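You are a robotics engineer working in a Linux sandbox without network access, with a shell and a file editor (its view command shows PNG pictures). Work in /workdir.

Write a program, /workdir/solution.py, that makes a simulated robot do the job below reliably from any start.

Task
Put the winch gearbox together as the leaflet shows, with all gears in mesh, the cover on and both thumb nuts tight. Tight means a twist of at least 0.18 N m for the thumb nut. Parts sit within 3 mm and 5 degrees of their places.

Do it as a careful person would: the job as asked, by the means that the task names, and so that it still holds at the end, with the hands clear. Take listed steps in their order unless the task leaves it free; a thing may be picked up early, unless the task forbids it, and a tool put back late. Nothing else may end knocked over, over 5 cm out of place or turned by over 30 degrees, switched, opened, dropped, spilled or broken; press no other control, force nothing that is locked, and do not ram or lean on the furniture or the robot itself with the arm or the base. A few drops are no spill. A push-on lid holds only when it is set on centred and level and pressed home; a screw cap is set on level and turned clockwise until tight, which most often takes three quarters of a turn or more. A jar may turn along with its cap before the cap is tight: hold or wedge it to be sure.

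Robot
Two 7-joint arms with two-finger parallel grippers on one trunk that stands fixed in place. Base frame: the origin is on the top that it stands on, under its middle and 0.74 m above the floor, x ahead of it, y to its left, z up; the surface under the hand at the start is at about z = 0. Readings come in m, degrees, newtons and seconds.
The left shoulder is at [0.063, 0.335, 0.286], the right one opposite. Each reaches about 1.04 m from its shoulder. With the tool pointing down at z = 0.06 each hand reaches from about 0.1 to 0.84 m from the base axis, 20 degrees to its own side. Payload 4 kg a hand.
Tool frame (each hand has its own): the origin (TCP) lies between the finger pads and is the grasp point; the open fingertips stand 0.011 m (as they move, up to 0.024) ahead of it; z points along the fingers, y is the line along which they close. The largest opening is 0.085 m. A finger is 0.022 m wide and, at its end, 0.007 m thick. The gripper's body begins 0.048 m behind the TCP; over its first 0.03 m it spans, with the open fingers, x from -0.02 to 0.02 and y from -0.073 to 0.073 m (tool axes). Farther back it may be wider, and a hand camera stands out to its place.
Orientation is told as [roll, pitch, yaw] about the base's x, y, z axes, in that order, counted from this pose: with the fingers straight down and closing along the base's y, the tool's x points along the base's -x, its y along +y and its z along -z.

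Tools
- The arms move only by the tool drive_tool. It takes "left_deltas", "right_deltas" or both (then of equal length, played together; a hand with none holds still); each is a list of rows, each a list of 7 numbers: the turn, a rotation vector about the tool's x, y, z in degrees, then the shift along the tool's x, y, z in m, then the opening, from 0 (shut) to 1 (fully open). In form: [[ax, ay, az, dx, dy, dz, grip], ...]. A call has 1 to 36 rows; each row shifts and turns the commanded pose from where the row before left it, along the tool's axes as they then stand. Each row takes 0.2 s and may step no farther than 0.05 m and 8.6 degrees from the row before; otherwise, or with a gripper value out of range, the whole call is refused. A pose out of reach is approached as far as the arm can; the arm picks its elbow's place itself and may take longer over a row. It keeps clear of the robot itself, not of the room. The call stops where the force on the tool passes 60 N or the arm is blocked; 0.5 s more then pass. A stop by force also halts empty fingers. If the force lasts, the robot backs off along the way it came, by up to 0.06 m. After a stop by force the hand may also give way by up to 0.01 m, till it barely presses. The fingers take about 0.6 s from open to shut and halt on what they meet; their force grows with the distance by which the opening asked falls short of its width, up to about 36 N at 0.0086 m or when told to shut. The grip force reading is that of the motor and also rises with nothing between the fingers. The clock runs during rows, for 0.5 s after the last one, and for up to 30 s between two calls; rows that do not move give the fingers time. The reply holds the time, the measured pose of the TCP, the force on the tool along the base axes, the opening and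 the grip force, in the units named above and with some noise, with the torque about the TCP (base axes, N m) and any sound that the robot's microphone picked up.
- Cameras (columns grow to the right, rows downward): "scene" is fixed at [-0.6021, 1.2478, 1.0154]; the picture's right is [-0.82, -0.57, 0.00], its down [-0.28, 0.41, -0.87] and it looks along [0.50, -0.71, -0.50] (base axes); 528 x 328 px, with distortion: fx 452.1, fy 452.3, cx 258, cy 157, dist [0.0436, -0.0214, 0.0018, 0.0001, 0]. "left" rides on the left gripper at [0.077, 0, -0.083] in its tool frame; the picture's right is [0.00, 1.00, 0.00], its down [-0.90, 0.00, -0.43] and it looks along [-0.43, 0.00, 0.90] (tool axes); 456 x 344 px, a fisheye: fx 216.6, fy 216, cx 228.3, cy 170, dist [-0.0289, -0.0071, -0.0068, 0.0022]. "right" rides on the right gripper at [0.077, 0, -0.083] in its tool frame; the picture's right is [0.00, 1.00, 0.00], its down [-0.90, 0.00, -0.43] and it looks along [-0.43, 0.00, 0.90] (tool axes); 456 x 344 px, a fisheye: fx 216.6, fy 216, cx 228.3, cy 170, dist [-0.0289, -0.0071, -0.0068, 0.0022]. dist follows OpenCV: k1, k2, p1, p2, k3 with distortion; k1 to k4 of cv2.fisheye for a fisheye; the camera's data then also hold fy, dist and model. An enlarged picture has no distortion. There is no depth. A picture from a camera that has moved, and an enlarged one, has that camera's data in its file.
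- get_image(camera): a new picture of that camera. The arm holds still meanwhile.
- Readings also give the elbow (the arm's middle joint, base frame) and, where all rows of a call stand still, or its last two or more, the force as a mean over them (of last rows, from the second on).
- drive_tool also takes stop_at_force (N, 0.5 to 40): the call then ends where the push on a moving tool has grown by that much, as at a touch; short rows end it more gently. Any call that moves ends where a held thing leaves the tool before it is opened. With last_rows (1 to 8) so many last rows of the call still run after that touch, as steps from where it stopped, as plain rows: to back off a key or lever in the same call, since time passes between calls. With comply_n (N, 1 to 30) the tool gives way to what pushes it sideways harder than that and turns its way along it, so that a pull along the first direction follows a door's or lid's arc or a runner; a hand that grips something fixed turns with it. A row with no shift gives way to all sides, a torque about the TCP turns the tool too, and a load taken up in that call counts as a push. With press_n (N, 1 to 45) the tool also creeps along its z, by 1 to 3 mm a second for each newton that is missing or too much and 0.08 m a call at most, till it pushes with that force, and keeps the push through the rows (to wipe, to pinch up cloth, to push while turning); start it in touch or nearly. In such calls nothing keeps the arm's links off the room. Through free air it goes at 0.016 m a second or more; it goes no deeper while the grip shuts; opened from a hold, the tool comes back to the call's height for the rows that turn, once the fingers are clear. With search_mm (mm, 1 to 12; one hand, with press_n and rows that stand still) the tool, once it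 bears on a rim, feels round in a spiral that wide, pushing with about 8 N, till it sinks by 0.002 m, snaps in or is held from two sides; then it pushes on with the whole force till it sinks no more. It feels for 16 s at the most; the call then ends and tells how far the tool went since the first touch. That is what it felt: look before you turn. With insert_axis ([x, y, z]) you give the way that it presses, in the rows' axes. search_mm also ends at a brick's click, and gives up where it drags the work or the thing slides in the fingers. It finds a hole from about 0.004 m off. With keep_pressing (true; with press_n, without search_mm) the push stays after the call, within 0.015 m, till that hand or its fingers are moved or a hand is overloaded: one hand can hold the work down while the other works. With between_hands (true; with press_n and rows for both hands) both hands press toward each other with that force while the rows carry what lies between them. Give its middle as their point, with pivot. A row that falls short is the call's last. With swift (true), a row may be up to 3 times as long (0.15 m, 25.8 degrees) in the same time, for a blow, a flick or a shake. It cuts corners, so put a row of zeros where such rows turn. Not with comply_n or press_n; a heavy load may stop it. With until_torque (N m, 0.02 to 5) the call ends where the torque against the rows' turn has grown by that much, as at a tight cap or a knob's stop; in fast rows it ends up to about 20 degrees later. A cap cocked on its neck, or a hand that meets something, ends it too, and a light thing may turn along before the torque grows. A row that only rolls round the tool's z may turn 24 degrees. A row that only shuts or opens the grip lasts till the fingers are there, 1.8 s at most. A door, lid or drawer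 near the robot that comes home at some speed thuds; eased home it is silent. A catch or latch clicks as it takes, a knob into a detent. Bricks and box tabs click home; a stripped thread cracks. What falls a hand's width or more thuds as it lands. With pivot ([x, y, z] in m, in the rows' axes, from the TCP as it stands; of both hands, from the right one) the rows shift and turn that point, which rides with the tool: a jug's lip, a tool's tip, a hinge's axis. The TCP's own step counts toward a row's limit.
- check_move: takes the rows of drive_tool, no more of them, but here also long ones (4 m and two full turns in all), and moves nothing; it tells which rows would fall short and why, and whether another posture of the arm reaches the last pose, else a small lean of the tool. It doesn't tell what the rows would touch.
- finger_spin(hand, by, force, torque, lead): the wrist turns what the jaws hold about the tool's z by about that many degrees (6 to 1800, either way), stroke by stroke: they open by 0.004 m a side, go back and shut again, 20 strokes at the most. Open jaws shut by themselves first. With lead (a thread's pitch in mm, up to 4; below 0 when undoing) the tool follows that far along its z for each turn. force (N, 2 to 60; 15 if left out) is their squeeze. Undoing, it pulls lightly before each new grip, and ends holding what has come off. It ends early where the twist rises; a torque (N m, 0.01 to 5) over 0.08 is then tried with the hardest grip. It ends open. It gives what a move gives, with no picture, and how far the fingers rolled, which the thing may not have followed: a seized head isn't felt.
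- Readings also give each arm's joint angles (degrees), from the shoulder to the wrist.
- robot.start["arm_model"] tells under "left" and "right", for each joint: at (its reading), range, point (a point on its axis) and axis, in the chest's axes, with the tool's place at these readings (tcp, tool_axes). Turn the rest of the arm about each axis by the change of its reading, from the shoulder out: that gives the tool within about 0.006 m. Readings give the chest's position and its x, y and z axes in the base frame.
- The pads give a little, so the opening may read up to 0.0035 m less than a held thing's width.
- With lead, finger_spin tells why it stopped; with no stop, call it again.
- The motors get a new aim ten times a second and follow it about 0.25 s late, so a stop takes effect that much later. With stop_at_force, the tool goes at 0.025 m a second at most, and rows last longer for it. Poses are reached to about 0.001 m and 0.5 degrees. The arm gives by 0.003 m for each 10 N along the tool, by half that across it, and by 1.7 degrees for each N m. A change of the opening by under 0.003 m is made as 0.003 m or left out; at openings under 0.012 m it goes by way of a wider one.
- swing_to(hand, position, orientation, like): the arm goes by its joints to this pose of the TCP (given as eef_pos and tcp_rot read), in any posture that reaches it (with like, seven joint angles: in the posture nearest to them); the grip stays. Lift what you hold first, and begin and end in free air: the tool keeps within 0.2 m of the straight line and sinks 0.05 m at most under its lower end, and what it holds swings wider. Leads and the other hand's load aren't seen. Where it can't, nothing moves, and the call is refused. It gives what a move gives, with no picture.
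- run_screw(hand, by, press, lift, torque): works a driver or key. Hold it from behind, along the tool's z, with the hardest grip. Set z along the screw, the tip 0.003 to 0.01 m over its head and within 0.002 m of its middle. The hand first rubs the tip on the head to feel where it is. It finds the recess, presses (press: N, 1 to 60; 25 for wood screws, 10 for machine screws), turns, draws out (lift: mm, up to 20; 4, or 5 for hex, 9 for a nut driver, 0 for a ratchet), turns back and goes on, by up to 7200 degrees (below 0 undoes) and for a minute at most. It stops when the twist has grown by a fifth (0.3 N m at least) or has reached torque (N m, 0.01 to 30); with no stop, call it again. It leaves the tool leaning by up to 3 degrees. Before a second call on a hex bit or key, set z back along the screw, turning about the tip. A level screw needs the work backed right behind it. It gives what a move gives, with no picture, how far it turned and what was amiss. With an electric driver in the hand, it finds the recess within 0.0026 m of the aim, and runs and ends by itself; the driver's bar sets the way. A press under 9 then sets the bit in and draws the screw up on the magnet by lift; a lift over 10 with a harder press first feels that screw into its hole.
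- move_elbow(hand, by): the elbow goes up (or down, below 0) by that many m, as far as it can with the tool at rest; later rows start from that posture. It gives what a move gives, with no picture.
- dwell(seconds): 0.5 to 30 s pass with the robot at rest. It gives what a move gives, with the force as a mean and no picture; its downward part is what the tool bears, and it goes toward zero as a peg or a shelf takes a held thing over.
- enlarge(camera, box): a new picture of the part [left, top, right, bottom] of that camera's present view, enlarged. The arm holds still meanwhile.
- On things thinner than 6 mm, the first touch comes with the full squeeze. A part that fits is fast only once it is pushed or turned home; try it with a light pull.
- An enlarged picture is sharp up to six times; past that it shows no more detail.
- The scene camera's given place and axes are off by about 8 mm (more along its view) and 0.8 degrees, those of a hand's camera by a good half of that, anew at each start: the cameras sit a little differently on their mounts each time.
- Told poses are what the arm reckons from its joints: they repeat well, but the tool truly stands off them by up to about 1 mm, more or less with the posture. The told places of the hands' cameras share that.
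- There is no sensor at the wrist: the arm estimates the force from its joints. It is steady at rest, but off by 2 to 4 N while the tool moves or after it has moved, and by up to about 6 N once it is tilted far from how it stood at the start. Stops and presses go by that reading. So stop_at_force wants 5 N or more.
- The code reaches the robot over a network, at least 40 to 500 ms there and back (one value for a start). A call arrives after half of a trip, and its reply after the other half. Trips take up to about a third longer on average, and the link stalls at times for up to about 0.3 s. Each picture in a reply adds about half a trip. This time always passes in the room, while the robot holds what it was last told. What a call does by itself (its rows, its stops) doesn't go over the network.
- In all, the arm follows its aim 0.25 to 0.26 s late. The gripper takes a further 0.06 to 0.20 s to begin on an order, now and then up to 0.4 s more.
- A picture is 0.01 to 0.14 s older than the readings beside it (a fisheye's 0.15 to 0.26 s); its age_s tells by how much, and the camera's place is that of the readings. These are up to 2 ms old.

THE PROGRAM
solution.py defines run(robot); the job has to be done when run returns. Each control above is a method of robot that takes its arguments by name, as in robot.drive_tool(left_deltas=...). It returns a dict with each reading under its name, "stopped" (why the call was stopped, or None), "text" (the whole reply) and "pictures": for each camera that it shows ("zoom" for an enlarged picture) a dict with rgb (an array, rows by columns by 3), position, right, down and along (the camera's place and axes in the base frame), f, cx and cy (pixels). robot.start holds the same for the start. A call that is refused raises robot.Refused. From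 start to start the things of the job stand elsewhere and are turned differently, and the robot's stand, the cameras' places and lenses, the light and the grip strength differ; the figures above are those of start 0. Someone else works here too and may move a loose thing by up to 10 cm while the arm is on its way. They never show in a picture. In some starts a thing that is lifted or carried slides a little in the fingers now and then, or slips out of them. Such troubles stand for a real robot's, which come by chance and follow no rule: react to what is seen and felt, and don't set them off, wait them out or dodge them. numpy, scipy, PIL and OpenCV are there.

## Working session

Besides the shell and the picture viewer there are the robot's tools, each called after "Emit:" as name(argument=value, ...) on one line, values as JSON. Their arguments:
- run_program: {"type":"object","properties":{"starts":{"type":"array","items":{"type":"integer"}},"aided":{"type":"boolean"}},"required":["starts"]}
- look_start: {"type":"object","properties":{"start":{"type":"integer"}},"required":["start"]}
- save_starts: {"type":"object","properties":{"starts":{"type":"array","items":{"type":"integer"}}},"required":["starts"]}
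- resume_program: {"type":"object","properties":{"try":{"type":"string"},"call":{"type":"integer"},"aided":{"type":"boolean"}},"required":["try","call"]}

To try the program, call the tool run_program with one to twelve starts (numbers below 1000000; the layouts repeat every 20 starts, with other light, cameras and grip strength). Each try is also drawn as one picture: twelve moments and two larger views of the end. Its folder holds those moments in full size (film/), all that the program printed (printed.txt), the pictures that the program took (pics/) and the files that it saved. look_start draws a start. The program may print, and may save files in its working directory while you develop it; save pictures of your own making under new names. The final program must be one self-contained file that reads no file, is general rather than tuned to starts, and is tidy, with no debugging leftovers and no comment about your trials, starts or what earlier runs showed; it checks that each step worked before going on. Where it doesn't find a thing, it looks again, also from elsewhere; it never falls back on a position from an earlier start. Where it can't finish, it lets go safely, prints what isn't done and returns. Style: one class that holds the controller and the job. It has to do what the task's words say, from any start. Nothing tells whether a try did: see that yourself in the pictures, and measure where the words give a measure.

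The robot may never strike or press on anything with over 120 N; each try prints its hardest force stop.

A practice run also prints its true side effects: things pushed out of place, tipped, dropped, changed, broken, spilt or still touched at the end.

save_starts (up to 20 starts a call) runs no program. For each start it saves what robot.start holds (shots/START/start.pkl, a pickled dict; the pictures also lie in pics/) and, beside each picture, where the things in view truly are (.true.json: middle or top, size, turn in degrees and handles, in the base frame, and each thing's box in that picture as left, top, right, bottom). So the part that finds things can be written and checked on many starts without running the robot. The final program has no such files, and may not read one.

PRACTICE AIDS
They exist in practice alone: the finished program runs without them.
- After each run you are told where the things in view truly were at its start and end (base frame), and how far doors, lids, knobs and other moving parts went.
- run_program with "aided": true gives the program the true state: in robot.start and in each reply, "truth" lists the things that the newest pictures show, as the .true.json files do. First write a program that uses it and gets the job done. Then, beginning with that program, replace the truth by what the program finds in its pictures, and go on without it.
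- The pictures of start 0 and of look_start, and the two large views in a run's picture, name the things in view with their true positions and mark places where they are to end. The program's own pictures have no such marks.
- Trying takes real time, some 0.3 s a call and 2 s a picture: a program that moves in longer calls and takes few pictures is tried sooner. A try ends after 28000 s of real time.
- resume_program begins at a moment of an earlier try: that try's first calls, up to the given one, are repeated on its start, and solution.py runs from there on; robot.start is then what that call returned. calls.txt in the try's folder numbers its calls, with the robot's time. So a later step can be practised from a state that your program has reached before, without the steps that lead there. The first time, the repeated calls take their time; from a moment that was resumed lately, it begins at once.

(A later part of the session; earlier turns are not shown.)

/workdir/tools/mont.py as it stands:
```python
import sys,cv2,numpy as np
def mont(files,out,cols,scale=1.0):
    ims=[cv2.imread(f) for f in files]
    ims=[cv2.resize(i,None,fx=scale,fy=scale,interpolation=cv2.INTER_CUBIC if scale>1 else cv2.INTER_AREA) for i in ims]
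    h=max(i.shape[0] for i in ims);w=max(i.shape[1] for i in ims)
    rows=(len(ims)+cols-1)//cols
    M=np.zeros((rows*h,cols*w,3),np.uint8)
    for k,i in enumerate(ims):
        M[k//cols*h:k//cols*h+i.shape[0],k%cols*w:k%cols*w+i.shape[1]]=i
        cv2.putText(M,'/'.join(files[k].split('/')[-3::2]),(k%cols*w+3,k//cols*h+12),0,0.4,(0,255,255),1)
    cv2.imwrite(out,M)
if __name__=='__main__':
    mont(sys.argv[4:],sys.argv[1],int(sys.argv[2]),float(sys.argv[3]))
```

View /workdir/tmp/a.png

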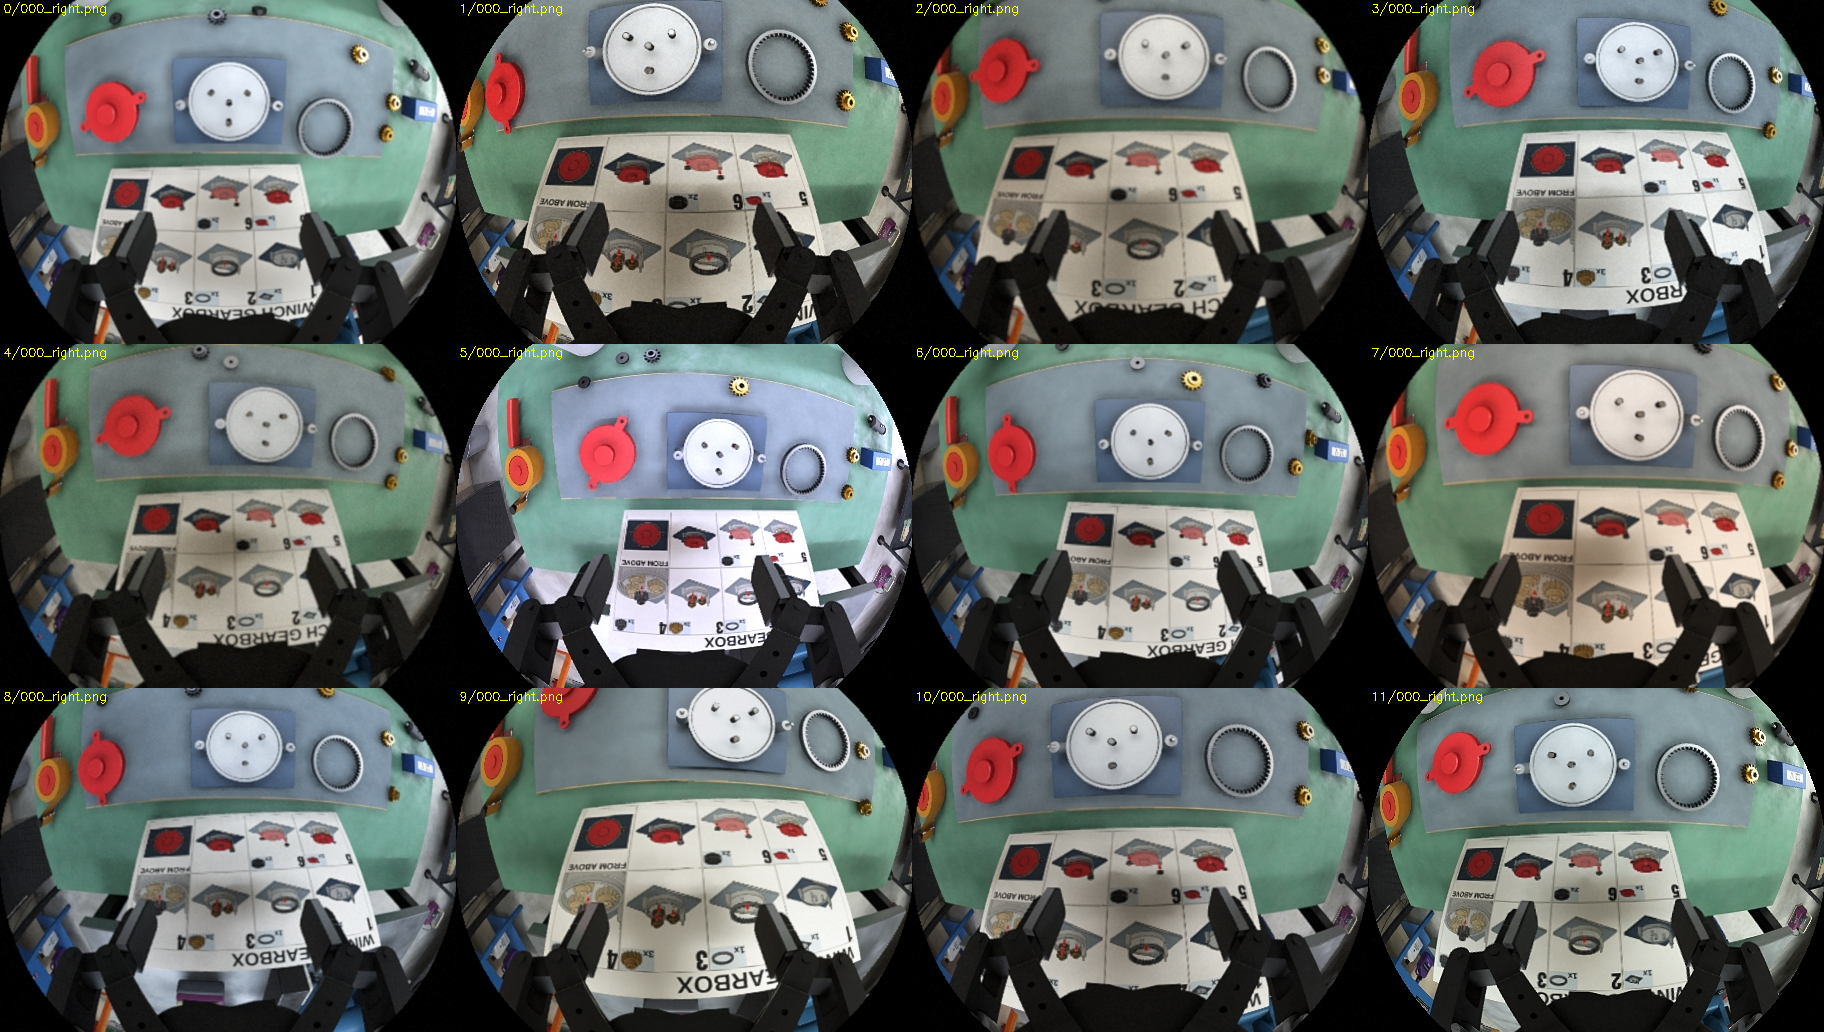

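View /workdir/tmp/b.png

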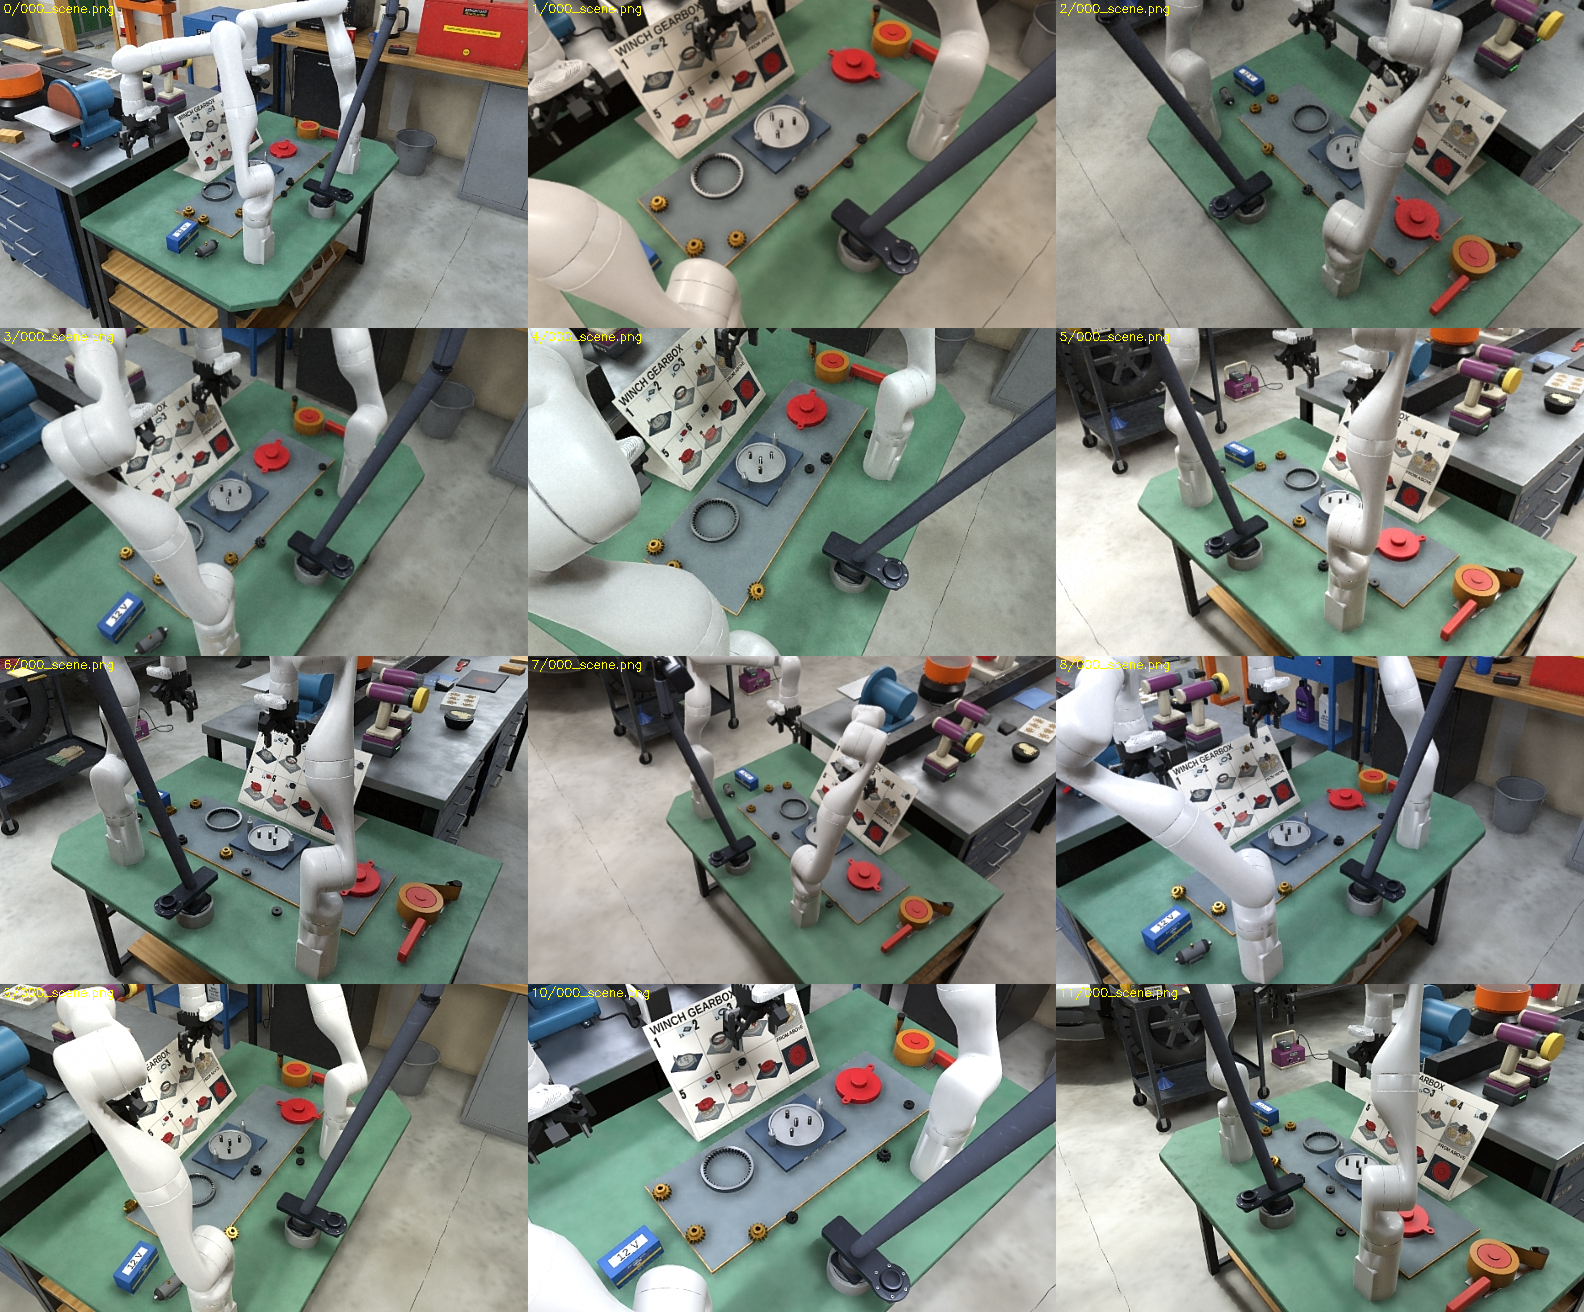

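```bash
cd /workdir; grep -E "gear \[|cover|nut|---|leaflet" tmp/summ.txt | sed -e 's/\[0.0[0-9]*, 0.0[0-9]*, 0.0[0-9]*\] \([-0-9.]* [0-9]* *\)$/\1/' -e 's/ L \[.*//' | sed -n '71,300p' | awk '{printf "%s%s", ($1=="---"?"\n":"|"), $0}' | sed -e 's/   */ /g' -e 's/\[0.175, 0.124, 0.034\]//g' -e 's/\[0.123, 0.124, 0.016\]//g' -e 's/\[0.42, 0.193, 0.265\]//g' ; echo; grep -vE "gear \[|cover|nut|---|leaflet|case|board" tmp/summ.txt | cut -c1-100 | awk '{print $1,$2}' | sort | uniq -c
cat > solution.py <<'E'
import numpy as np
def run(robot):
    r=robot.enlarge(camera='right',box=[90,130,230,240]); print(r['text']); print({k:v for k,v in r['pictures']['zoom'].items() if k!='rgb'}, r['pictures']['zoom']['rgb'].shape)
    r=robot.enlarge(camera='right',box=[210,130,350,240])
    r=robot.enlarge(camera='right',box=[130,0,270,110])
    r=robot.enlarge(camera='right',box=[270,20,380,110])
    r=robot.enlarge(camera='scene',box=[80,0,280,150]); print({k:v for k,v in r['pictures']['zoom'].items() if k!='rgb'}, r['pictures']['zoom']['rgb'].shape)
    r=robot.enlarge(camera='scene',box=[200,90,310,180])
    r=robot.enlarge(camera='scene',box=[80,20,180,100])
    r=robot.enlarge(camera='scene',box=[160,0,260,80])
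    r=robot.enlarge(camera='scene',box=[110,80,210,160])
E
```

```text
--- 7| gear cover [0.334, -0.341, 0.029]  -95.0 | planet gear [0.21, 0.209, 0.026] -13.0 | planet gear [0.348, 0.269, 0.026] -71.0 | planet gear [0.427, 0.234, 0.026] -31.0 | ring gear [0.357, 0.1, 0.02]  -76.0 | sun gear [0.196, 0.018, 0.026] 38.0 | thumb nut [0.154, -0.349, 0.008] 43.0 | thumb nut [0.205, -0.189, 0.02] 90.0 | winch leaflet [0.562, -0.089, 0.133]  -91.0 
--- 8| gear cover [0.356, -0.356, 0.029]  -177.0 | planet gear [0.188, 0.123, 0.026] -3.0 | planet gear [0.265, 0.294, 0.026] 100.0 | planet gear [0.402, 0.33, 0.022] -99.0 29 | ring gear [0.357, 0.15, 0.02]  -76.0 | sun gear [0.214, -0.146, 0.026] -43.0 | thumb nut [0.148, -0.259, 0.008] 167.0 | thumb nut [0.194, -0.353, 0.02] 101.0 | winch leaflet [0.576, -0.042, 0.133]  -87.0 
--- 9| gear cover [0.245, -0.434, 0.029]  2.0 | planet gear [0.159, 0.112, 0.02] 114.0 20 | planet gear [0.328, 0.153, 0.026] 155.0 | planet gear [0.458, 0.187, 0.022] -49.0 28 | ring gear [0.336, 0.043, 0.02]  90.0 | sun gear [0.222, -0.113, 0.026] -90.0 | thumb nut [0.129, -0.23, 0.008] -103.0 | thumb nut [0.153, -0.275, 0.008] -109.0 | winch leaflet [0.576, -0.197, 0.133]  -87.0 
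--- 10| gear cover [0.352, -0.385, 0.029]  -72.0 | planet gear [0.182, 0.097, 0.026] -33.0 | planet gear [0.264, 0.2, 0.026] 111.0 | planet gear [0.399, 0.2, 0.026] -13.0 | ring gear [0.357, 0.05, 0.02]  -76.0 | sun gear [0.151, -0.268, 0.014] -54.0 | thumb nut [0.167, 0.016, 0.012] -79.0 54 | thumb nut [0.216, -0.435, 0.02] 178.0 | winch leaflet [0.579, -0.156, 0.133]  -89.0 
--- 11| gear cover [0.256, -0.232, 0.029]  99.0 | planet gear [0.117, 0.201, 0.022] 153.0 29 | planet gear [0.192, 0.366, 0.026] -111.0 | planet gear [0.279, 0.344, 0.026] 41.0 | ring gear [0.307, 0.2, 0.02]  -76.0 | sun gear [0.128, 0.075, 0.026] 131.0 | thumb nut [0.096, -0.158, 0.008] 101.0 | thumb nut [0.172, -0.018, 0.02] 24.0 | winch leaflet [0.515, -0.032, 0.133]  -89.0 
--- 12| gear cover [0.347, -0.422, 0.029]  -171.0 | planet gear [0.179, -0.192, 0.026] -2.0 | planet gear [0.28, 0.188, 0.026] 64.0 | planet gear [0.348, 0.202, 0.026] 116.0 | ring gear [0.357, 0.05, 0.02]  -76.0 | sun gear [0.197, 0.207, 0.026] 98.0 | thumb nut [0.183, -0.326, 0.02] -141.0 | thumb nut [0.205, -0.486, 0.02] -154.0 | winch leaflet [0.567, -0.072, 0.133]  -89.0 
--- 13| gear cover [0.357, -0.402, 0.029]  -99.0 | planet gear [0.157, 0.126, 0.02] 129.0 19 | planet gear [0.251, 0.17, 0.026] -68.0 | planet gear [0.322, 0.167, 0.026] -138.0 | ring gear [0.371, 0.039, 0.02]  -87.0 | sun gear [0.158, -0.215, 0.014] 137.0 | thumb nut [0.162, -0.408, 0.008] 88.0 | thumb nut [0.18, -0.146, 0.02] -24.0 | winch leaflet [0.567, -0.121, 0.133]  -91.0 
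--- 14| gear cover [0.366, -0.399, 0.029]  91.0 | planet gear [0.232, 0.085, 0.026] -16.0 | planet gear [0.264, 0.169, 0.026] -16.0 | planet gear [0.343, 0.232, 0.021] 112.0 27 | ring gear [0.363, 0.061, 0.02]  -5.0 | sun gear [0.184, -0.259, 0.026] 134.0 | thumb nut [0.222, -0.055, 0.02] -169.0 | thumb nut [0.236, -0.34, 0.02] -57.0 | winch leaflet [0.563, -0.273, 0.133]  -90.0 
--- 15| gear cover [0.306, -0.408, 0.029]  162.0 | planet gear [0.141, -0.216, 0.014] -56.0 | planet gear [0.277, 0.16, 0.026] -53.0 | planet gear [0.341, 0.19, 0.026] -6.0 | ring gear [0.357, 0.05, 0.02]  -76.0 | sun gear [0.161, 0.134, 0.019] 16.0 26 | thumb nut [0.213, -0.134, 0.02] -178.0 | thumb nut [0.22, -0.085, 0.02] 31.0 | winch leaflet [0.564, -0.18, 0.133]  -90.0 
--- 16| gear cover [0.287, -0.417, 0.029]  -77.0 | planet gear [0.129, -0.1, 0.026] 30.0 | planet gear [0.264, 0.198, 0.026] -168.0 | planet gear [0.371, 0.173, 0.026] 71.0 | ring gear [0.288, 0.058, 0.02]  -10.0 | sun gear [0.092, -0.224, 0.014] -110.0 | thumb nut [0.159, -0.262, 0.02] 162.0 | thumb nut [0.161, -0.335, 0.02] 121.0 | winch leaflet [0.529, -0.149, 0.133]  -91.0 
--- 17| gear cover [0.312, -0.294, 0.029]  119.0 | planet gear [0.165, 0.038, 0.021] 82.0 26 | planet gear [0.273, 0.271, 0.026] -98.0 | planet gear [0.422, 0.307, 0.026] 83.0 | ring gear [0.357, 0.15, 0.02]  -76.0 | sun gear [0.197, 0.277, 0.026] 127.0 | thumb nut [0.166, -0.232, 0.01] 117.0 26 | thumb nut [0.207, -0.108, 0.02] -174.0 | winch leaflet [0.571, -0.049, 0.133]  -93.0 
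--- 18| gear cover [0.275, -0.432, 0.029]  -97.0 | planet gear [0.104, 0.061, 0.019] 113.0 17 | planet gear [0.223, 0.182, 0.021] 144.0 27 | planet gear [0.334, 0.182, 0.021] 163.0 26 | ring gear [0.307, 0.0, 0.02]  -76.0 | sun gear [0.138, -0.269, 0.026] -29.0 | thumb nut [0.09, -0.434, 0.008] -77.0 | thumb nut [0.094, -0.162, 0.008] 136.0 180 | winch leaflet [0.528, -0.234, 0.133]  -93.0 
--- 19| gear cover [0.29, -0.404, 0.029]  5.0 | planet gear [0.184, 0.167, 0.026] -47.0 | planet gear [0.304, 0.206, 0.026] 84.0 | planet gear [0.403, 0.23, 0.022] 104.0 30 | ring gear [0.357, 0.05, 0.02]  -76.0 | sun gear [0.178, -0.029, 0.026] 163.0 | thumb nut [0.154, -0.298, 0.008] 81.0 | thumb nut [0.186, -0.237, 0.02] -40.0 | winch leaflet [0.573, -0.173, 0.133]  -87.0 
      2 battery pack
     16 brake cylinder
      3 cordless polisher
     14 disc sander
     19 ignition coil
      1 red tape
      2 {'name': 'cordless
      6 {'name': 'disc
```

Emit:
run_program(starts=[1])

```text
start 1: the program ran to its end; ended at 3 s after 9 calls; force stops 0; side effects: none; picture: runs/002_start1/film.png
truly, at the start (base frame, m): ring gear middle [0.357, 0.1, 0.02], turned -76.0 degrees; sun gear middle [0.183, -0.007, 0.026], turned 172.0 degrees; planet gear middle [0.393, 0.243, 0.026], turned -179.0 degrees; planet gear middle [0.251, 0.25, 0.026], turned -31.0 degrees; planet gear middle [0.201, 0.176, 0.026], turned 95.0 degrees; gear cover middle [0.365, -0.41, 0.029], turned -175.0 degrees; thumb nut middle [0.163, -0.15, 0.008], turned -63.0 degrees; thumb nut middle [0.181, -0.223, 0.02], turned 168.0 degrees; winch leaflet middle [0.572, -0.077, 0.133], turned -89.0 degrees; winch gear case middle [0.342, -0.1, 0.051], turned -90.0 degrees;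 winch board middle [0.312, -0.1, 0.006], turned -90.0 degrees; ignition coil box middle [0.302, 0.375, 0.028], turned -84.0 degrees; disc sander plug middle [0.8, 0.042, 0.2], turned 180.0 degrees; brake cylinder middle [0.202, 0.37, 0.023], turned -102.0 degrees; disc sander cord middle [0.847, 0.074, 0.148]
truly, at the end (base frame, m): ring gear middle [0.357, 0.1, 0.02], turned -76.0 degrees; sun gear middle [0.183, -0.007, 0.026], turned 172.0 degrees; planet gear middle [0.393, 0.243, 0.026], turned -179.0 degrees; planet gear middle [0.251, 0.25, 0.026], turned -31.0 degrees; planet gear middle [0.201, 0.176, 0.026], turned 95.0 degrees; gear cover middle [0.365, -0.41, 0.029], turned -175.0 degrees; thumb nut middle [0.163, -0.15, 0.008], turned -63.0 degrees; thumb nut middle [0.181, -0.223, 0.02], turned 168.0 degrees; winch leaflet middle [0.572, -0.077, 0.133], turned -89.0 degrees; winch gear case middle [0.342, -0.1, 0.051], turned -90.0 degrees; winch board middle [0.312, -0.1, 0.006], turned -90.0 degrees; ignition coil box middle [0.302, 0.375, 0.028], turned -84.0 degrees; disc sander plug middle [0.8, 0.042, 0.2], turned 180.0 degrees; brake cylinder middle [0.202, 0.37, 0.023], turned -102.0 degrees; disc sander cord middle [0.847, 0.074, 0.148]
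2.61 times; it has an f, cx and cy of its own
{'position': array([ 0.3771, -0.0583,  0.3412]), 'right': array([ 5.0e-04,  1.0e+00, -1.3e-03]), 'down': array([9.024e-01, 1.000e-04, 4.309e-01]), 'along': array([ 0.4309, -0.0014, -0.9024]), 'f': 566.1, 'cx': 451.2, 'cy': 176.3, 'age_s': 0.208} (456, 456, 3)
{'position': array([-0.1692,  0.3653,  0.895 ]), 'right': array([-0.703 , -0.7112,  0.    ]), 'down': array([-0.5748,  0.5681, -0.589 ]), 'along': array([ 0.4189, -0.414 , -0.8081]), 'f': 955.1, 'cx': 434.1, 'cy': 343.6, 'age_s': 0.071} (328, 528, 3)
```

```bash
cd /workdir; ls -R runs/002_start1; cat runs/002_start1/calls.txt; python3 tools/mont.py tmp/a.png 3 1.2 runs/002_start1/pics/*zoom*.png
```

```text
runs/002_start1:
calls.txt
film
film.png
pics
printed.txt
solution.py

runs/002_start1/film:
00_0s.png
01_0s.png
02_0s.png
03_0s.png
04_0s.png
05_0s.png
06_3s.png
07_3s.png
08_3s.png
09_3s.png
10_3s.png
11_3s.png

runs/002_start1/pics:
000_left.json
000_left.png
000_right.json
000_right.png
000_scene.json
000_scene.png
001_zoom.json
001_zoom.png
002_zoom.json
002_zoom.png
003_zoom.json
003_zoom.png
004_zoom.json
004_zoom.png
005_zoom.json
005_zoom.png
006_zoom.json
006_zoom.png
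007_zoom.json
007_zoom.png
008_zoom.json
008_zoom.png
009_zoom.json
009_zoom.png
1 0.2 s enlarge
2 0.6 s enlarge
3 0.9 s enlarge
4 1.3 s enlarge
5 1.7 s enlarge
6 2.0 s enlarge
7 2.4 s enlarge
8 2.8 s enlarge
9 3.2 s enlarge
```

View /workdir/tmp/a.png

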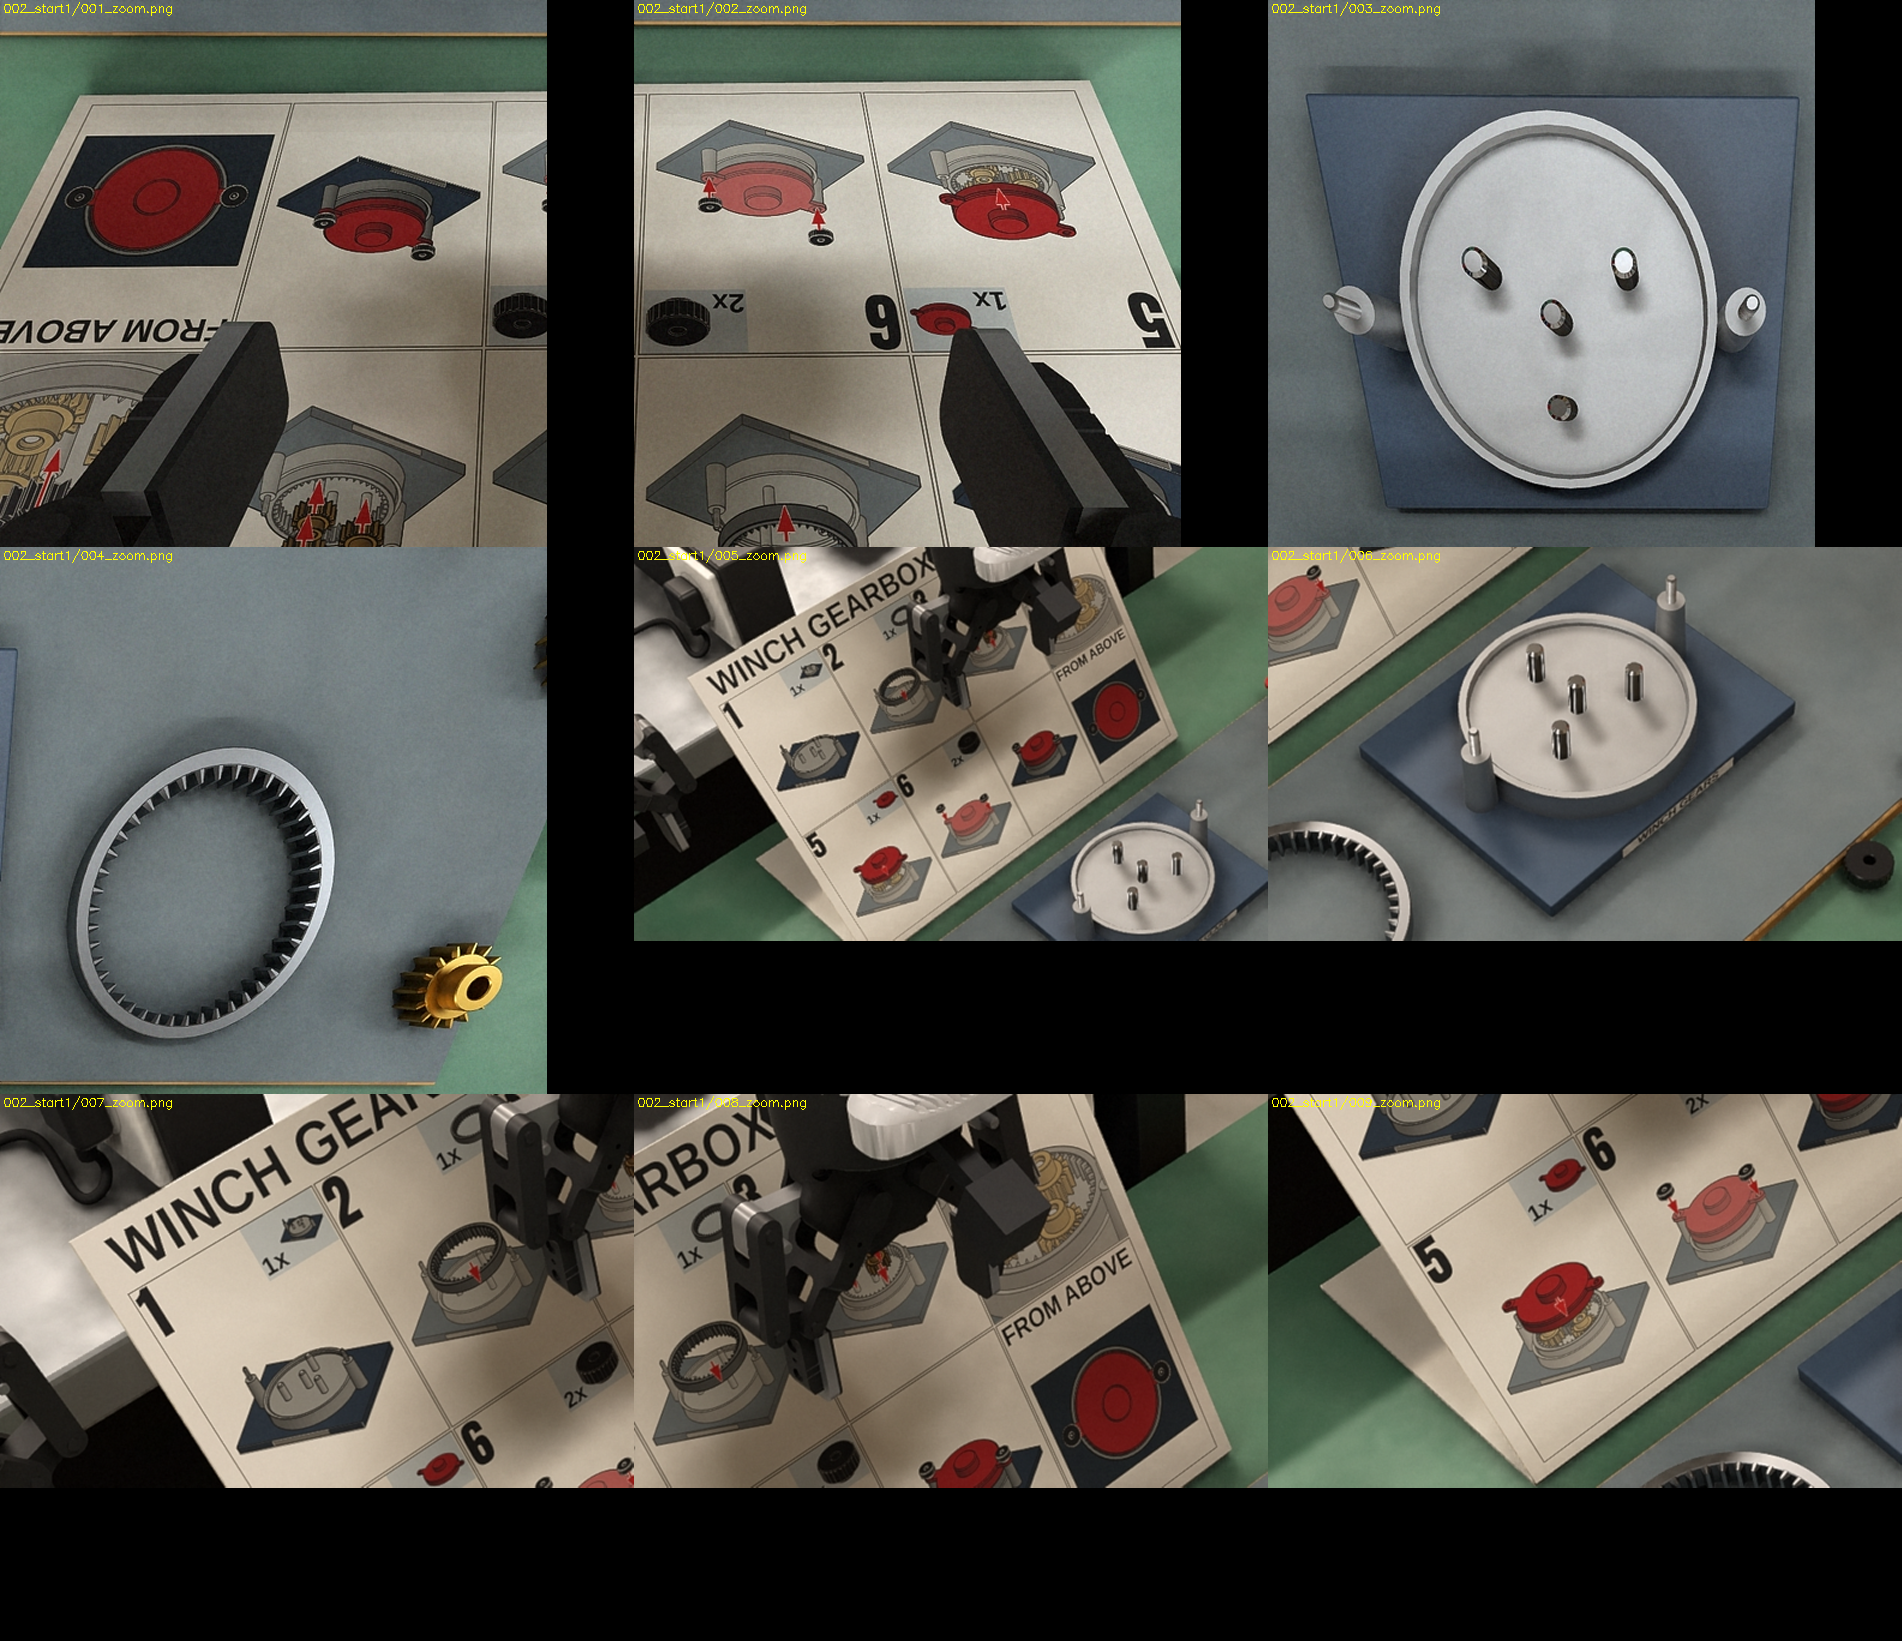

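View /workdir/runs/002_start1/film.png

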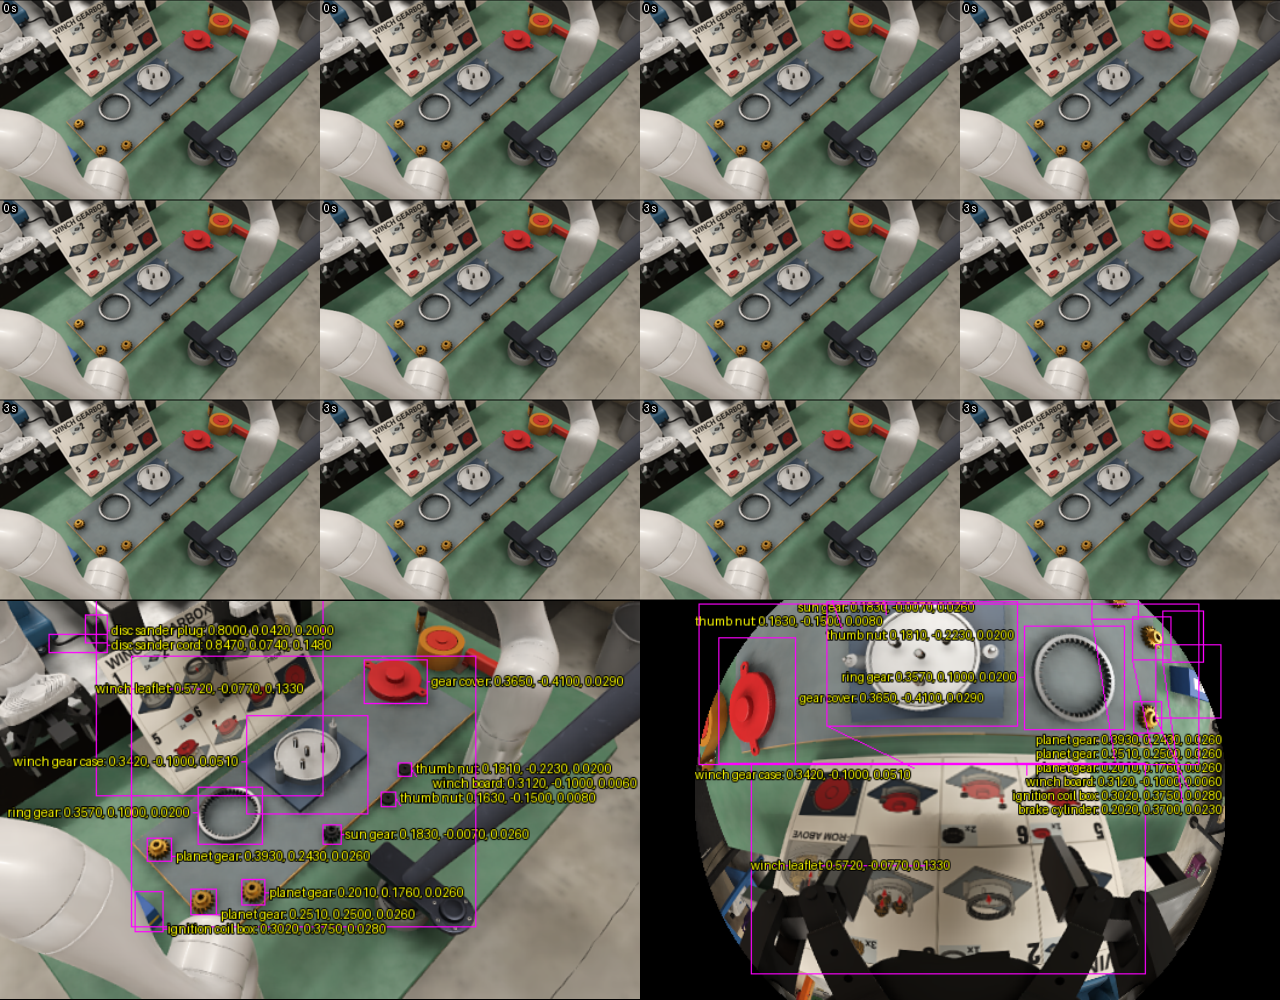

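```bash
cd /workdir; cat > tools/base0.py <<'E'
import numpy as np, pickle, time, os
from scipy.spatial.transform import Rotation as Rot
R0=np.diag([-1.,1.,-1.])
def rpy(r,p,y): return Rot.from_euler('xyz',[r,p,y],degrees=True).as_matrix()@R0
class B:
    def __init__(s,robot):
        s.r=robot; s.last=robot.start; s.grip={'left':1.,'right':1.}; s.log=[]
        s.cmd={h:s.pose(h) for h in ('left','right')}
    def pose(s,h): return np.array(s.last[h+'_eef_pos']),rpy(*s.last[h+'_tcp_rot'])
    def rows(s,h,p1,R1,step=0.045,ang=8.,start=None):
        p0,Ra=start or s.pose(h); p1=np.array(p1,float)
        rv=Rot.from_matrix(Ra.T@R1).as_rotvec()
        n=int(max(np.ceil(np.linalg.norm(p1-p0)/step),np.ceil(np.degrees(np.linalg.norm(rv))/ang),1))
        out=[]
        for k in range(n):
            Rk=Ra@Rot.from_rotvec(rv*k/n).as_matrix()
            out.append([*map(float,np.degrees(rv/n)),*map(float,Rk.T@(p1-p0)/n),s.grip[h]])
        return out
    def go(s,h,p1,R1,step=0.045,ang=8.,hold=0,v=True,**kw):
        rows=s.rows(h,p1,R1,step,ang)+[[0,0,0,0,0,0,s.grip[h]]]*hold
        t=time.time()
        for i in range(0,len(rows),36):
            s.last=s.r.drive_tool(**{h+'_deltas':rows[i:i+36]},**kw)
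            if s.last['stopped']: break
        p,R=s.pose(h)
        if v: print('go',h,np.round(p1,4),'err mm',np.round((p-p1)*1e3,1),np.round(np.degrees(Rot.from_matrix(R@R1.T).as_rotvec()),2),'F',s.last[h+'_wrist_force'],'T',s.last[h+'_torque'],s.last['stopped'],'n',len(rows),'t',s.last['clock'],list(s.last['pictures']),round(time.time()-t,1))
        return s.last
    def fingers(s,h,g):
        s.grip[h]=g
        s.last=s.r.drive_tool(**{h+'_deltas':[[0,0,0,0,0,0,g]]})
        print('grip',g,s.last[h+'_finger_gap'],s.last[h+'_gripper_force'],s.last['stopped'],s.last[h+'_wrist_force'],s.last[h+'_torque'])
    def pix(s,h,P):
        p,R=s.pose(h); c=p+R@[0.077,0,-0.083]
        A=R@np.array([[0,1,0],[-0.902,0,-0.4318],[-0.4318,0,0.902]]).T
        q=A.T@(np.array(P)-c); th=np.arctan2(np.hypot(q[0],q[1]),q[2]); m=s.r.start['pictures'][h]
        d=m['dist']; td=th*(1+d[0]*th**2+d[1]*th**4+d[2]*th**6+d[3]*th**8); n=np.hypot(q[0],q[1])+1e-12
        return np.array([m['cx']+m['f']*td*q[0]/n,m['cy']+m['fy']*td*q[1]/n]),np.linalg.norm(q)
    def zoom(s,h,P,rad,tag=''):
        u,d=s.pix(h,P); w=rad/d*s.r.start['pictures'][h]['f']
        H,W=s.r.start['pictures'][h]['rgb'].shape[:2]
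        box=[int(max(u[0]-w,0)),int(max(u[1]-w,0)),int(min(u[0]+w,W)),int(min(u[1]+w,H))]
        t=time.time(); r=s.r.enlarge(camera=h,box=box)
        z=r['pictures']['zoom']; print('zoom',tag,box,z['f'],z['cx'],z['cy'],round(time.time()-t,1))
        s.log.append(dict(tag=tag,hand=h,pic=z,P=P,last={k:v for k,v in s.last.items() if k not in('pictures',)},truth=r.get('truth')))
        return z
    def save(s): pickle.dump(s.log,open('log.pkl','wb'))
E
cat tools/base0.py > solution.py; cat >> solution.py <<'E'
def run(robot):
    b=B(robot)
    print(robot.start.keys(), robot.start.get('truth'))
    b.go('left',[0.35,0.40,0.30],rpy(0,0,0))
    print(b.last['text'])
    b.go('right',[0.36,-0.077,0.22],rpy(0,-50,0))
    for y in (0.06,-0.03,-0.13,-0.22):
        b.zoom('right',[0.58,y,0.19],0.07,'leaf')
    b.zoom('right',[0.52,-0.06,0.08],0.07,'leaf')
    b.zoom('right',[0.52,-0.16,0.08],0.07,'leaf')
    C=np.array([0.342,-0.1,0.05])
    b.go('right',C+[0.077,0,0.09],rpy(0,0,0))
    b.go('right',C+[0.077,0,0.09],rpy(0,0,0))
    b.zoom('right',C,0.1,'case')
    b.zoom('right',C,0.04,'case')
    b.go('right',C+[-0.04,0,0.07],rpy(0,-25,0))
    b.zoom('right',C,0.1,'case')
    b.zoom('right',C,0.04,'case')
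    b.zoom('right',C+[0,0.075,0.02],0.03,'case')
    for nm,P in (('nut',[0.181,-0.223,0.02]),('cover',[0.365,-0.41,0.029]),('sun',[0.183,-0.007,0.026])):
        P=np.array(P); rad=0.1 if nm=='cover' else 0.025
        b.go('right',[P[0]+0.077,P[1],0.15],rpy(0,0,0))
        b.zoom('right',P,rad,nm)
        if nm!='cover': b.go('right',[P[0]+0.03,P[1],0.07],rpy(0,0,0)); b.zoom('right',P,rad,nm); b.go('right',[P[0],P[1],0.07],rpy(0,0,0))
        else: b.go('right',[P[0]-0.03,P[1],0.09],rpy(0,0,0))
        b.zoom('right',P,rad,nm)
        b.go('right',[P[0],P[1],0.15],rpy(0,0,0))
    b.go('right',[0.3,-0.3,0.25],rpy(0,0,0))
    for nm,P in (('planet',[0.393,0.243,0.026]),('ring',[0.357,0.1,0.02])):
        P=np.array(P); rad=0.07 if nm=='ring' else 0.027
        b.go('left',[P[0]+0.05,P[1],0.15],rpy(0,0,0))
        b.go('left',[P[0]+0.06,P[1],0.10],rpy(0,0,0))
        b.zoom('left',P,rad,nm)
        b.go('left',[P[0]-0.02,P[1],0.07],rpy(0,0,0))
        b.zoom('left',P,rad,nm)
        b.go('left',[P[0],P[1],0.15],rpy(0,0,0))
    b.save()
E
```

```text
(no output)
```

Emit:
run_program(starts=[1], aided=true)

```text
start 1: the program ran to its end; ended at 53 s after 48 calls; force stops 0; side effects: none; picture: runs/003_start1/film.png
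truly, at the start (base frame, m): ring gear middle [0.357, 0.1, 0.02], turned -76.0 degrees; sun gear middle [0.183, -0.007, 0.026], turned 172.0 degrees; planet gear middle [0.393, 0.243, 0.026], turned -179.0 degrees; planet gear middle [0.251, 0.25, 0.026], turned -31.0 degrees; planet gear middle [0.201, 0.176, 0.026], turned 95.0 degrees; gear cover middle [0.365, -0.41, 0.029], turned -175.0 degrees; thumb nut middle [0.163, -0.15, 0.008], turned -63.0 degrees; thumb nut middle [0.181, -0.223, 0.02], turned 168.0 degrees; winch leaflet middle [0.572, -0.077, 0.133], turned -89.0 degrees; winch gear case middle [0.342, -0.1, 0.051], turned -90.0 degrees; winch board middle [0.312, -0.1, 0.006], turned -90.0 degrees; ignition coil box middle [0.302, 0.375, 0.028], turned -84.0 degrees; disc sander plug middle [0.8, 0.042, 0.2], turned 180.0 degrees; brake cylinder middle [0.202, 0.37, 0.023], turned -102.0 degrees; disc sander cord middle [0.847, 0.074, 0.148]
truly, at the end (base frame, m): ring gear middle [0.357, 0.1, 0.02], turned -76.0 degrees; sun gear middle [0.183, -0.007, 0.026], turned 172.0 degrees; planet gear middle [0.393, 0.243, 0.026], turned -179.0 degrees; planet gear middle [0.251, 0.25, 0.026], turned -31.0 degrees; planet gear middle [0.201, 0.176, 0.026], turned 95.0 degrees; gear cover middle [0.365, -0.41, 0.029], turned -175.0 degrees; thumb nut middle [0.163, -0.15, 0.008], turned -63.0 degrees; thumb nut middle [0.181, -0.223, 0.02], turned 168.0 degrees; winch gear case middle [0.342, -0.1, 0.051], turned -90.0 degrees; winch board middle [0.312, -0.1, 0.006], turned -90.0 degrees; winch leaflet middle [0.572, -0.077, 0.133], turned -89.0 degrees; ignition coil box middle [0.302, 0.375, 0.028], turned -84.0 degrees; brake cylinder middle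 [0.202, 0.37, 0.023], turned -102.0 degrees; red tape gun middle [0.315, -0.575, 0.029], turned 0.0 degrees; disc sander plug middle [0.8, 0.042, 0.2], turned 180.0 degrees
34, 180] 299.0 230.2 403.2 1.7
go right [ 0.335 -0.41   0.09 ] err mm [-0.7  0.2  0.8] [ 0.   0.  -0.1] F [0.1, -0.1, -0.9] T [-0.02, -0.2, -0.01] None n 3 t 26.8 [] 3.1
zoom cover [108, 91, 348, 331] 265.2 228.7 132.6 2.2
go right [ 0.365 -0.41   0.15 ] err mm [0.9 0.9 0.4] [ 0.1  0.1 -0.1] F [0.0, 1.0, -0.7] T [-0.25, -0.18, -0.09] None n 2 t 28.5 [] 2.5
go right [ 0.26  -0.007  0.15 ] err mm [-1.9 -1.  -2.3] [-0.4  0.1  0.3] F [-0.6, -0.4, -1.0] T [0.03, -0.21, 0.02] None n 10 t 31.4 [] 5.5
zoom sun [204, 49, 257, 102] 1455.1 210.7 931.3 1.6
go right [ 0.213 -0.007  0.07 ] err mm [ 0.4 -0.1 -0.3] [0.1 0.  0.1] F [0.4, 0.2, 1.2] T [0.1, -0.15, -0.1] None n 2 t 33.0 [] 2.4
zoom sun [188, 109, 268, 189] 1182.9 229.3 349.4 1.8
go right [ 0.183 -0.007  0.07 ] err mm [ 0.2  0.2 -0.1] [ 0.2 -0.2  0.1] F [0.5, 0.6, -0.4] T [-0.15, -0.27, -0.01] None n 1 t 34.3 [] 2.0
zoom sun [191, 154, 264, 227] 1303.7 232.9 98.4 2.2
go right [ 0.183 -0.007  0.15 ] err mm [-0.5  0.6  0.4] [ 0.   0.  -0.4] F [1.6, 0.1, -0.4] T [-0.03, 0.11, -0.07] None n 2 t 35.9 [] 2.9
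go right [ 0.3  -0.3   0.25] err mm [ 1.6 -0.1 -0.3] [ 0.2  0.2 -0.3] F [0.3, -0.6, -1.8] T [-0.11, -0.03, -0.05] None n 8 t 38.2 [] 4.3
go left [0.443 0.243 0.15 ] err mm [-1.6 -0.6 -0.4] [0.1 0.1 0.1] F [-2.5, -0.2, -2.3] T [-0.12, -0.23, -0.16] None n 6 t 40.5 [] 4.1
go left [0.453 0.243 0.1  ] err mm [ 0.2  0.9 -1.1] [ 0.   0.3 -0.3] F [-3.2, -0.1, -1.2] T [-0.07, -0.4, -0.05] None n 2 t 41.7 [] 2.9
zoom planet [189, 60, 263, 134] 1130.5 241.5 646.3 1.8
go left [0.373 0.243 0.07 ] err mm [ 0.7 -1.   1. ] [ 0.1 -0.5  0.2] F [-2.2, 0.6, -3.5] T [-0.17, -0.26, -0.16] None n 2 t 43.4 [] 2.7
zoom planet [192, 175, 265, 248] 1264.5 226.6 -29.2 1.8
go left [0.393 0.243 0.15 ] err mm [-0.6  0.2 -0.4] [ 0.   0.1 -0.3] F [-3.2, 0.9, -3.2] T [-0.15, -0.35, -0.29] None n 2 t 44.9 [] 2.5
go left [0.407 0.1   0.15 ] err mm [1.5 1.3 0.8] [-0.3 -0.1  0.3] F [-3.7, 1.5, -2.6] T [-0.26, -0.47, -0.16] None n 4 t 47.2 [] 4.0
go left [0.417 0.1   0.1  ] err mm [-0.6 -1.  -0.2] [ 0.1  0.1 -0.2] F [-3.3, 1.5, -2.5] T [-0.32, -0.34, -0.09] None n 2 t 49.2 [] 3.8
zoom ring [136, 4, 321, 189] 366.6 227.2 415.8 1.7
go left [0.337 0.1   0.07 ] err mm [-0.3  0.  -0.3] [ 0.1 -0.  -0.3] F [-1.3, 1.8, -2.0] T [-0.21, -0.16, -0.23] None n 2 t 50.9 [] 2.9
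zoom ring [136, 118, 320, 302] 420.8 228.7 119.3 1.8
go left [0.357 0.1   0.15 ] err mm [-0.1  0.3  0. ] [-0.   0.1  0.3] F [-2.3, 0.4, -1.7] T [-0.18, -0.37, -0.17] None n 2 t 52.6 [] 2.6
```

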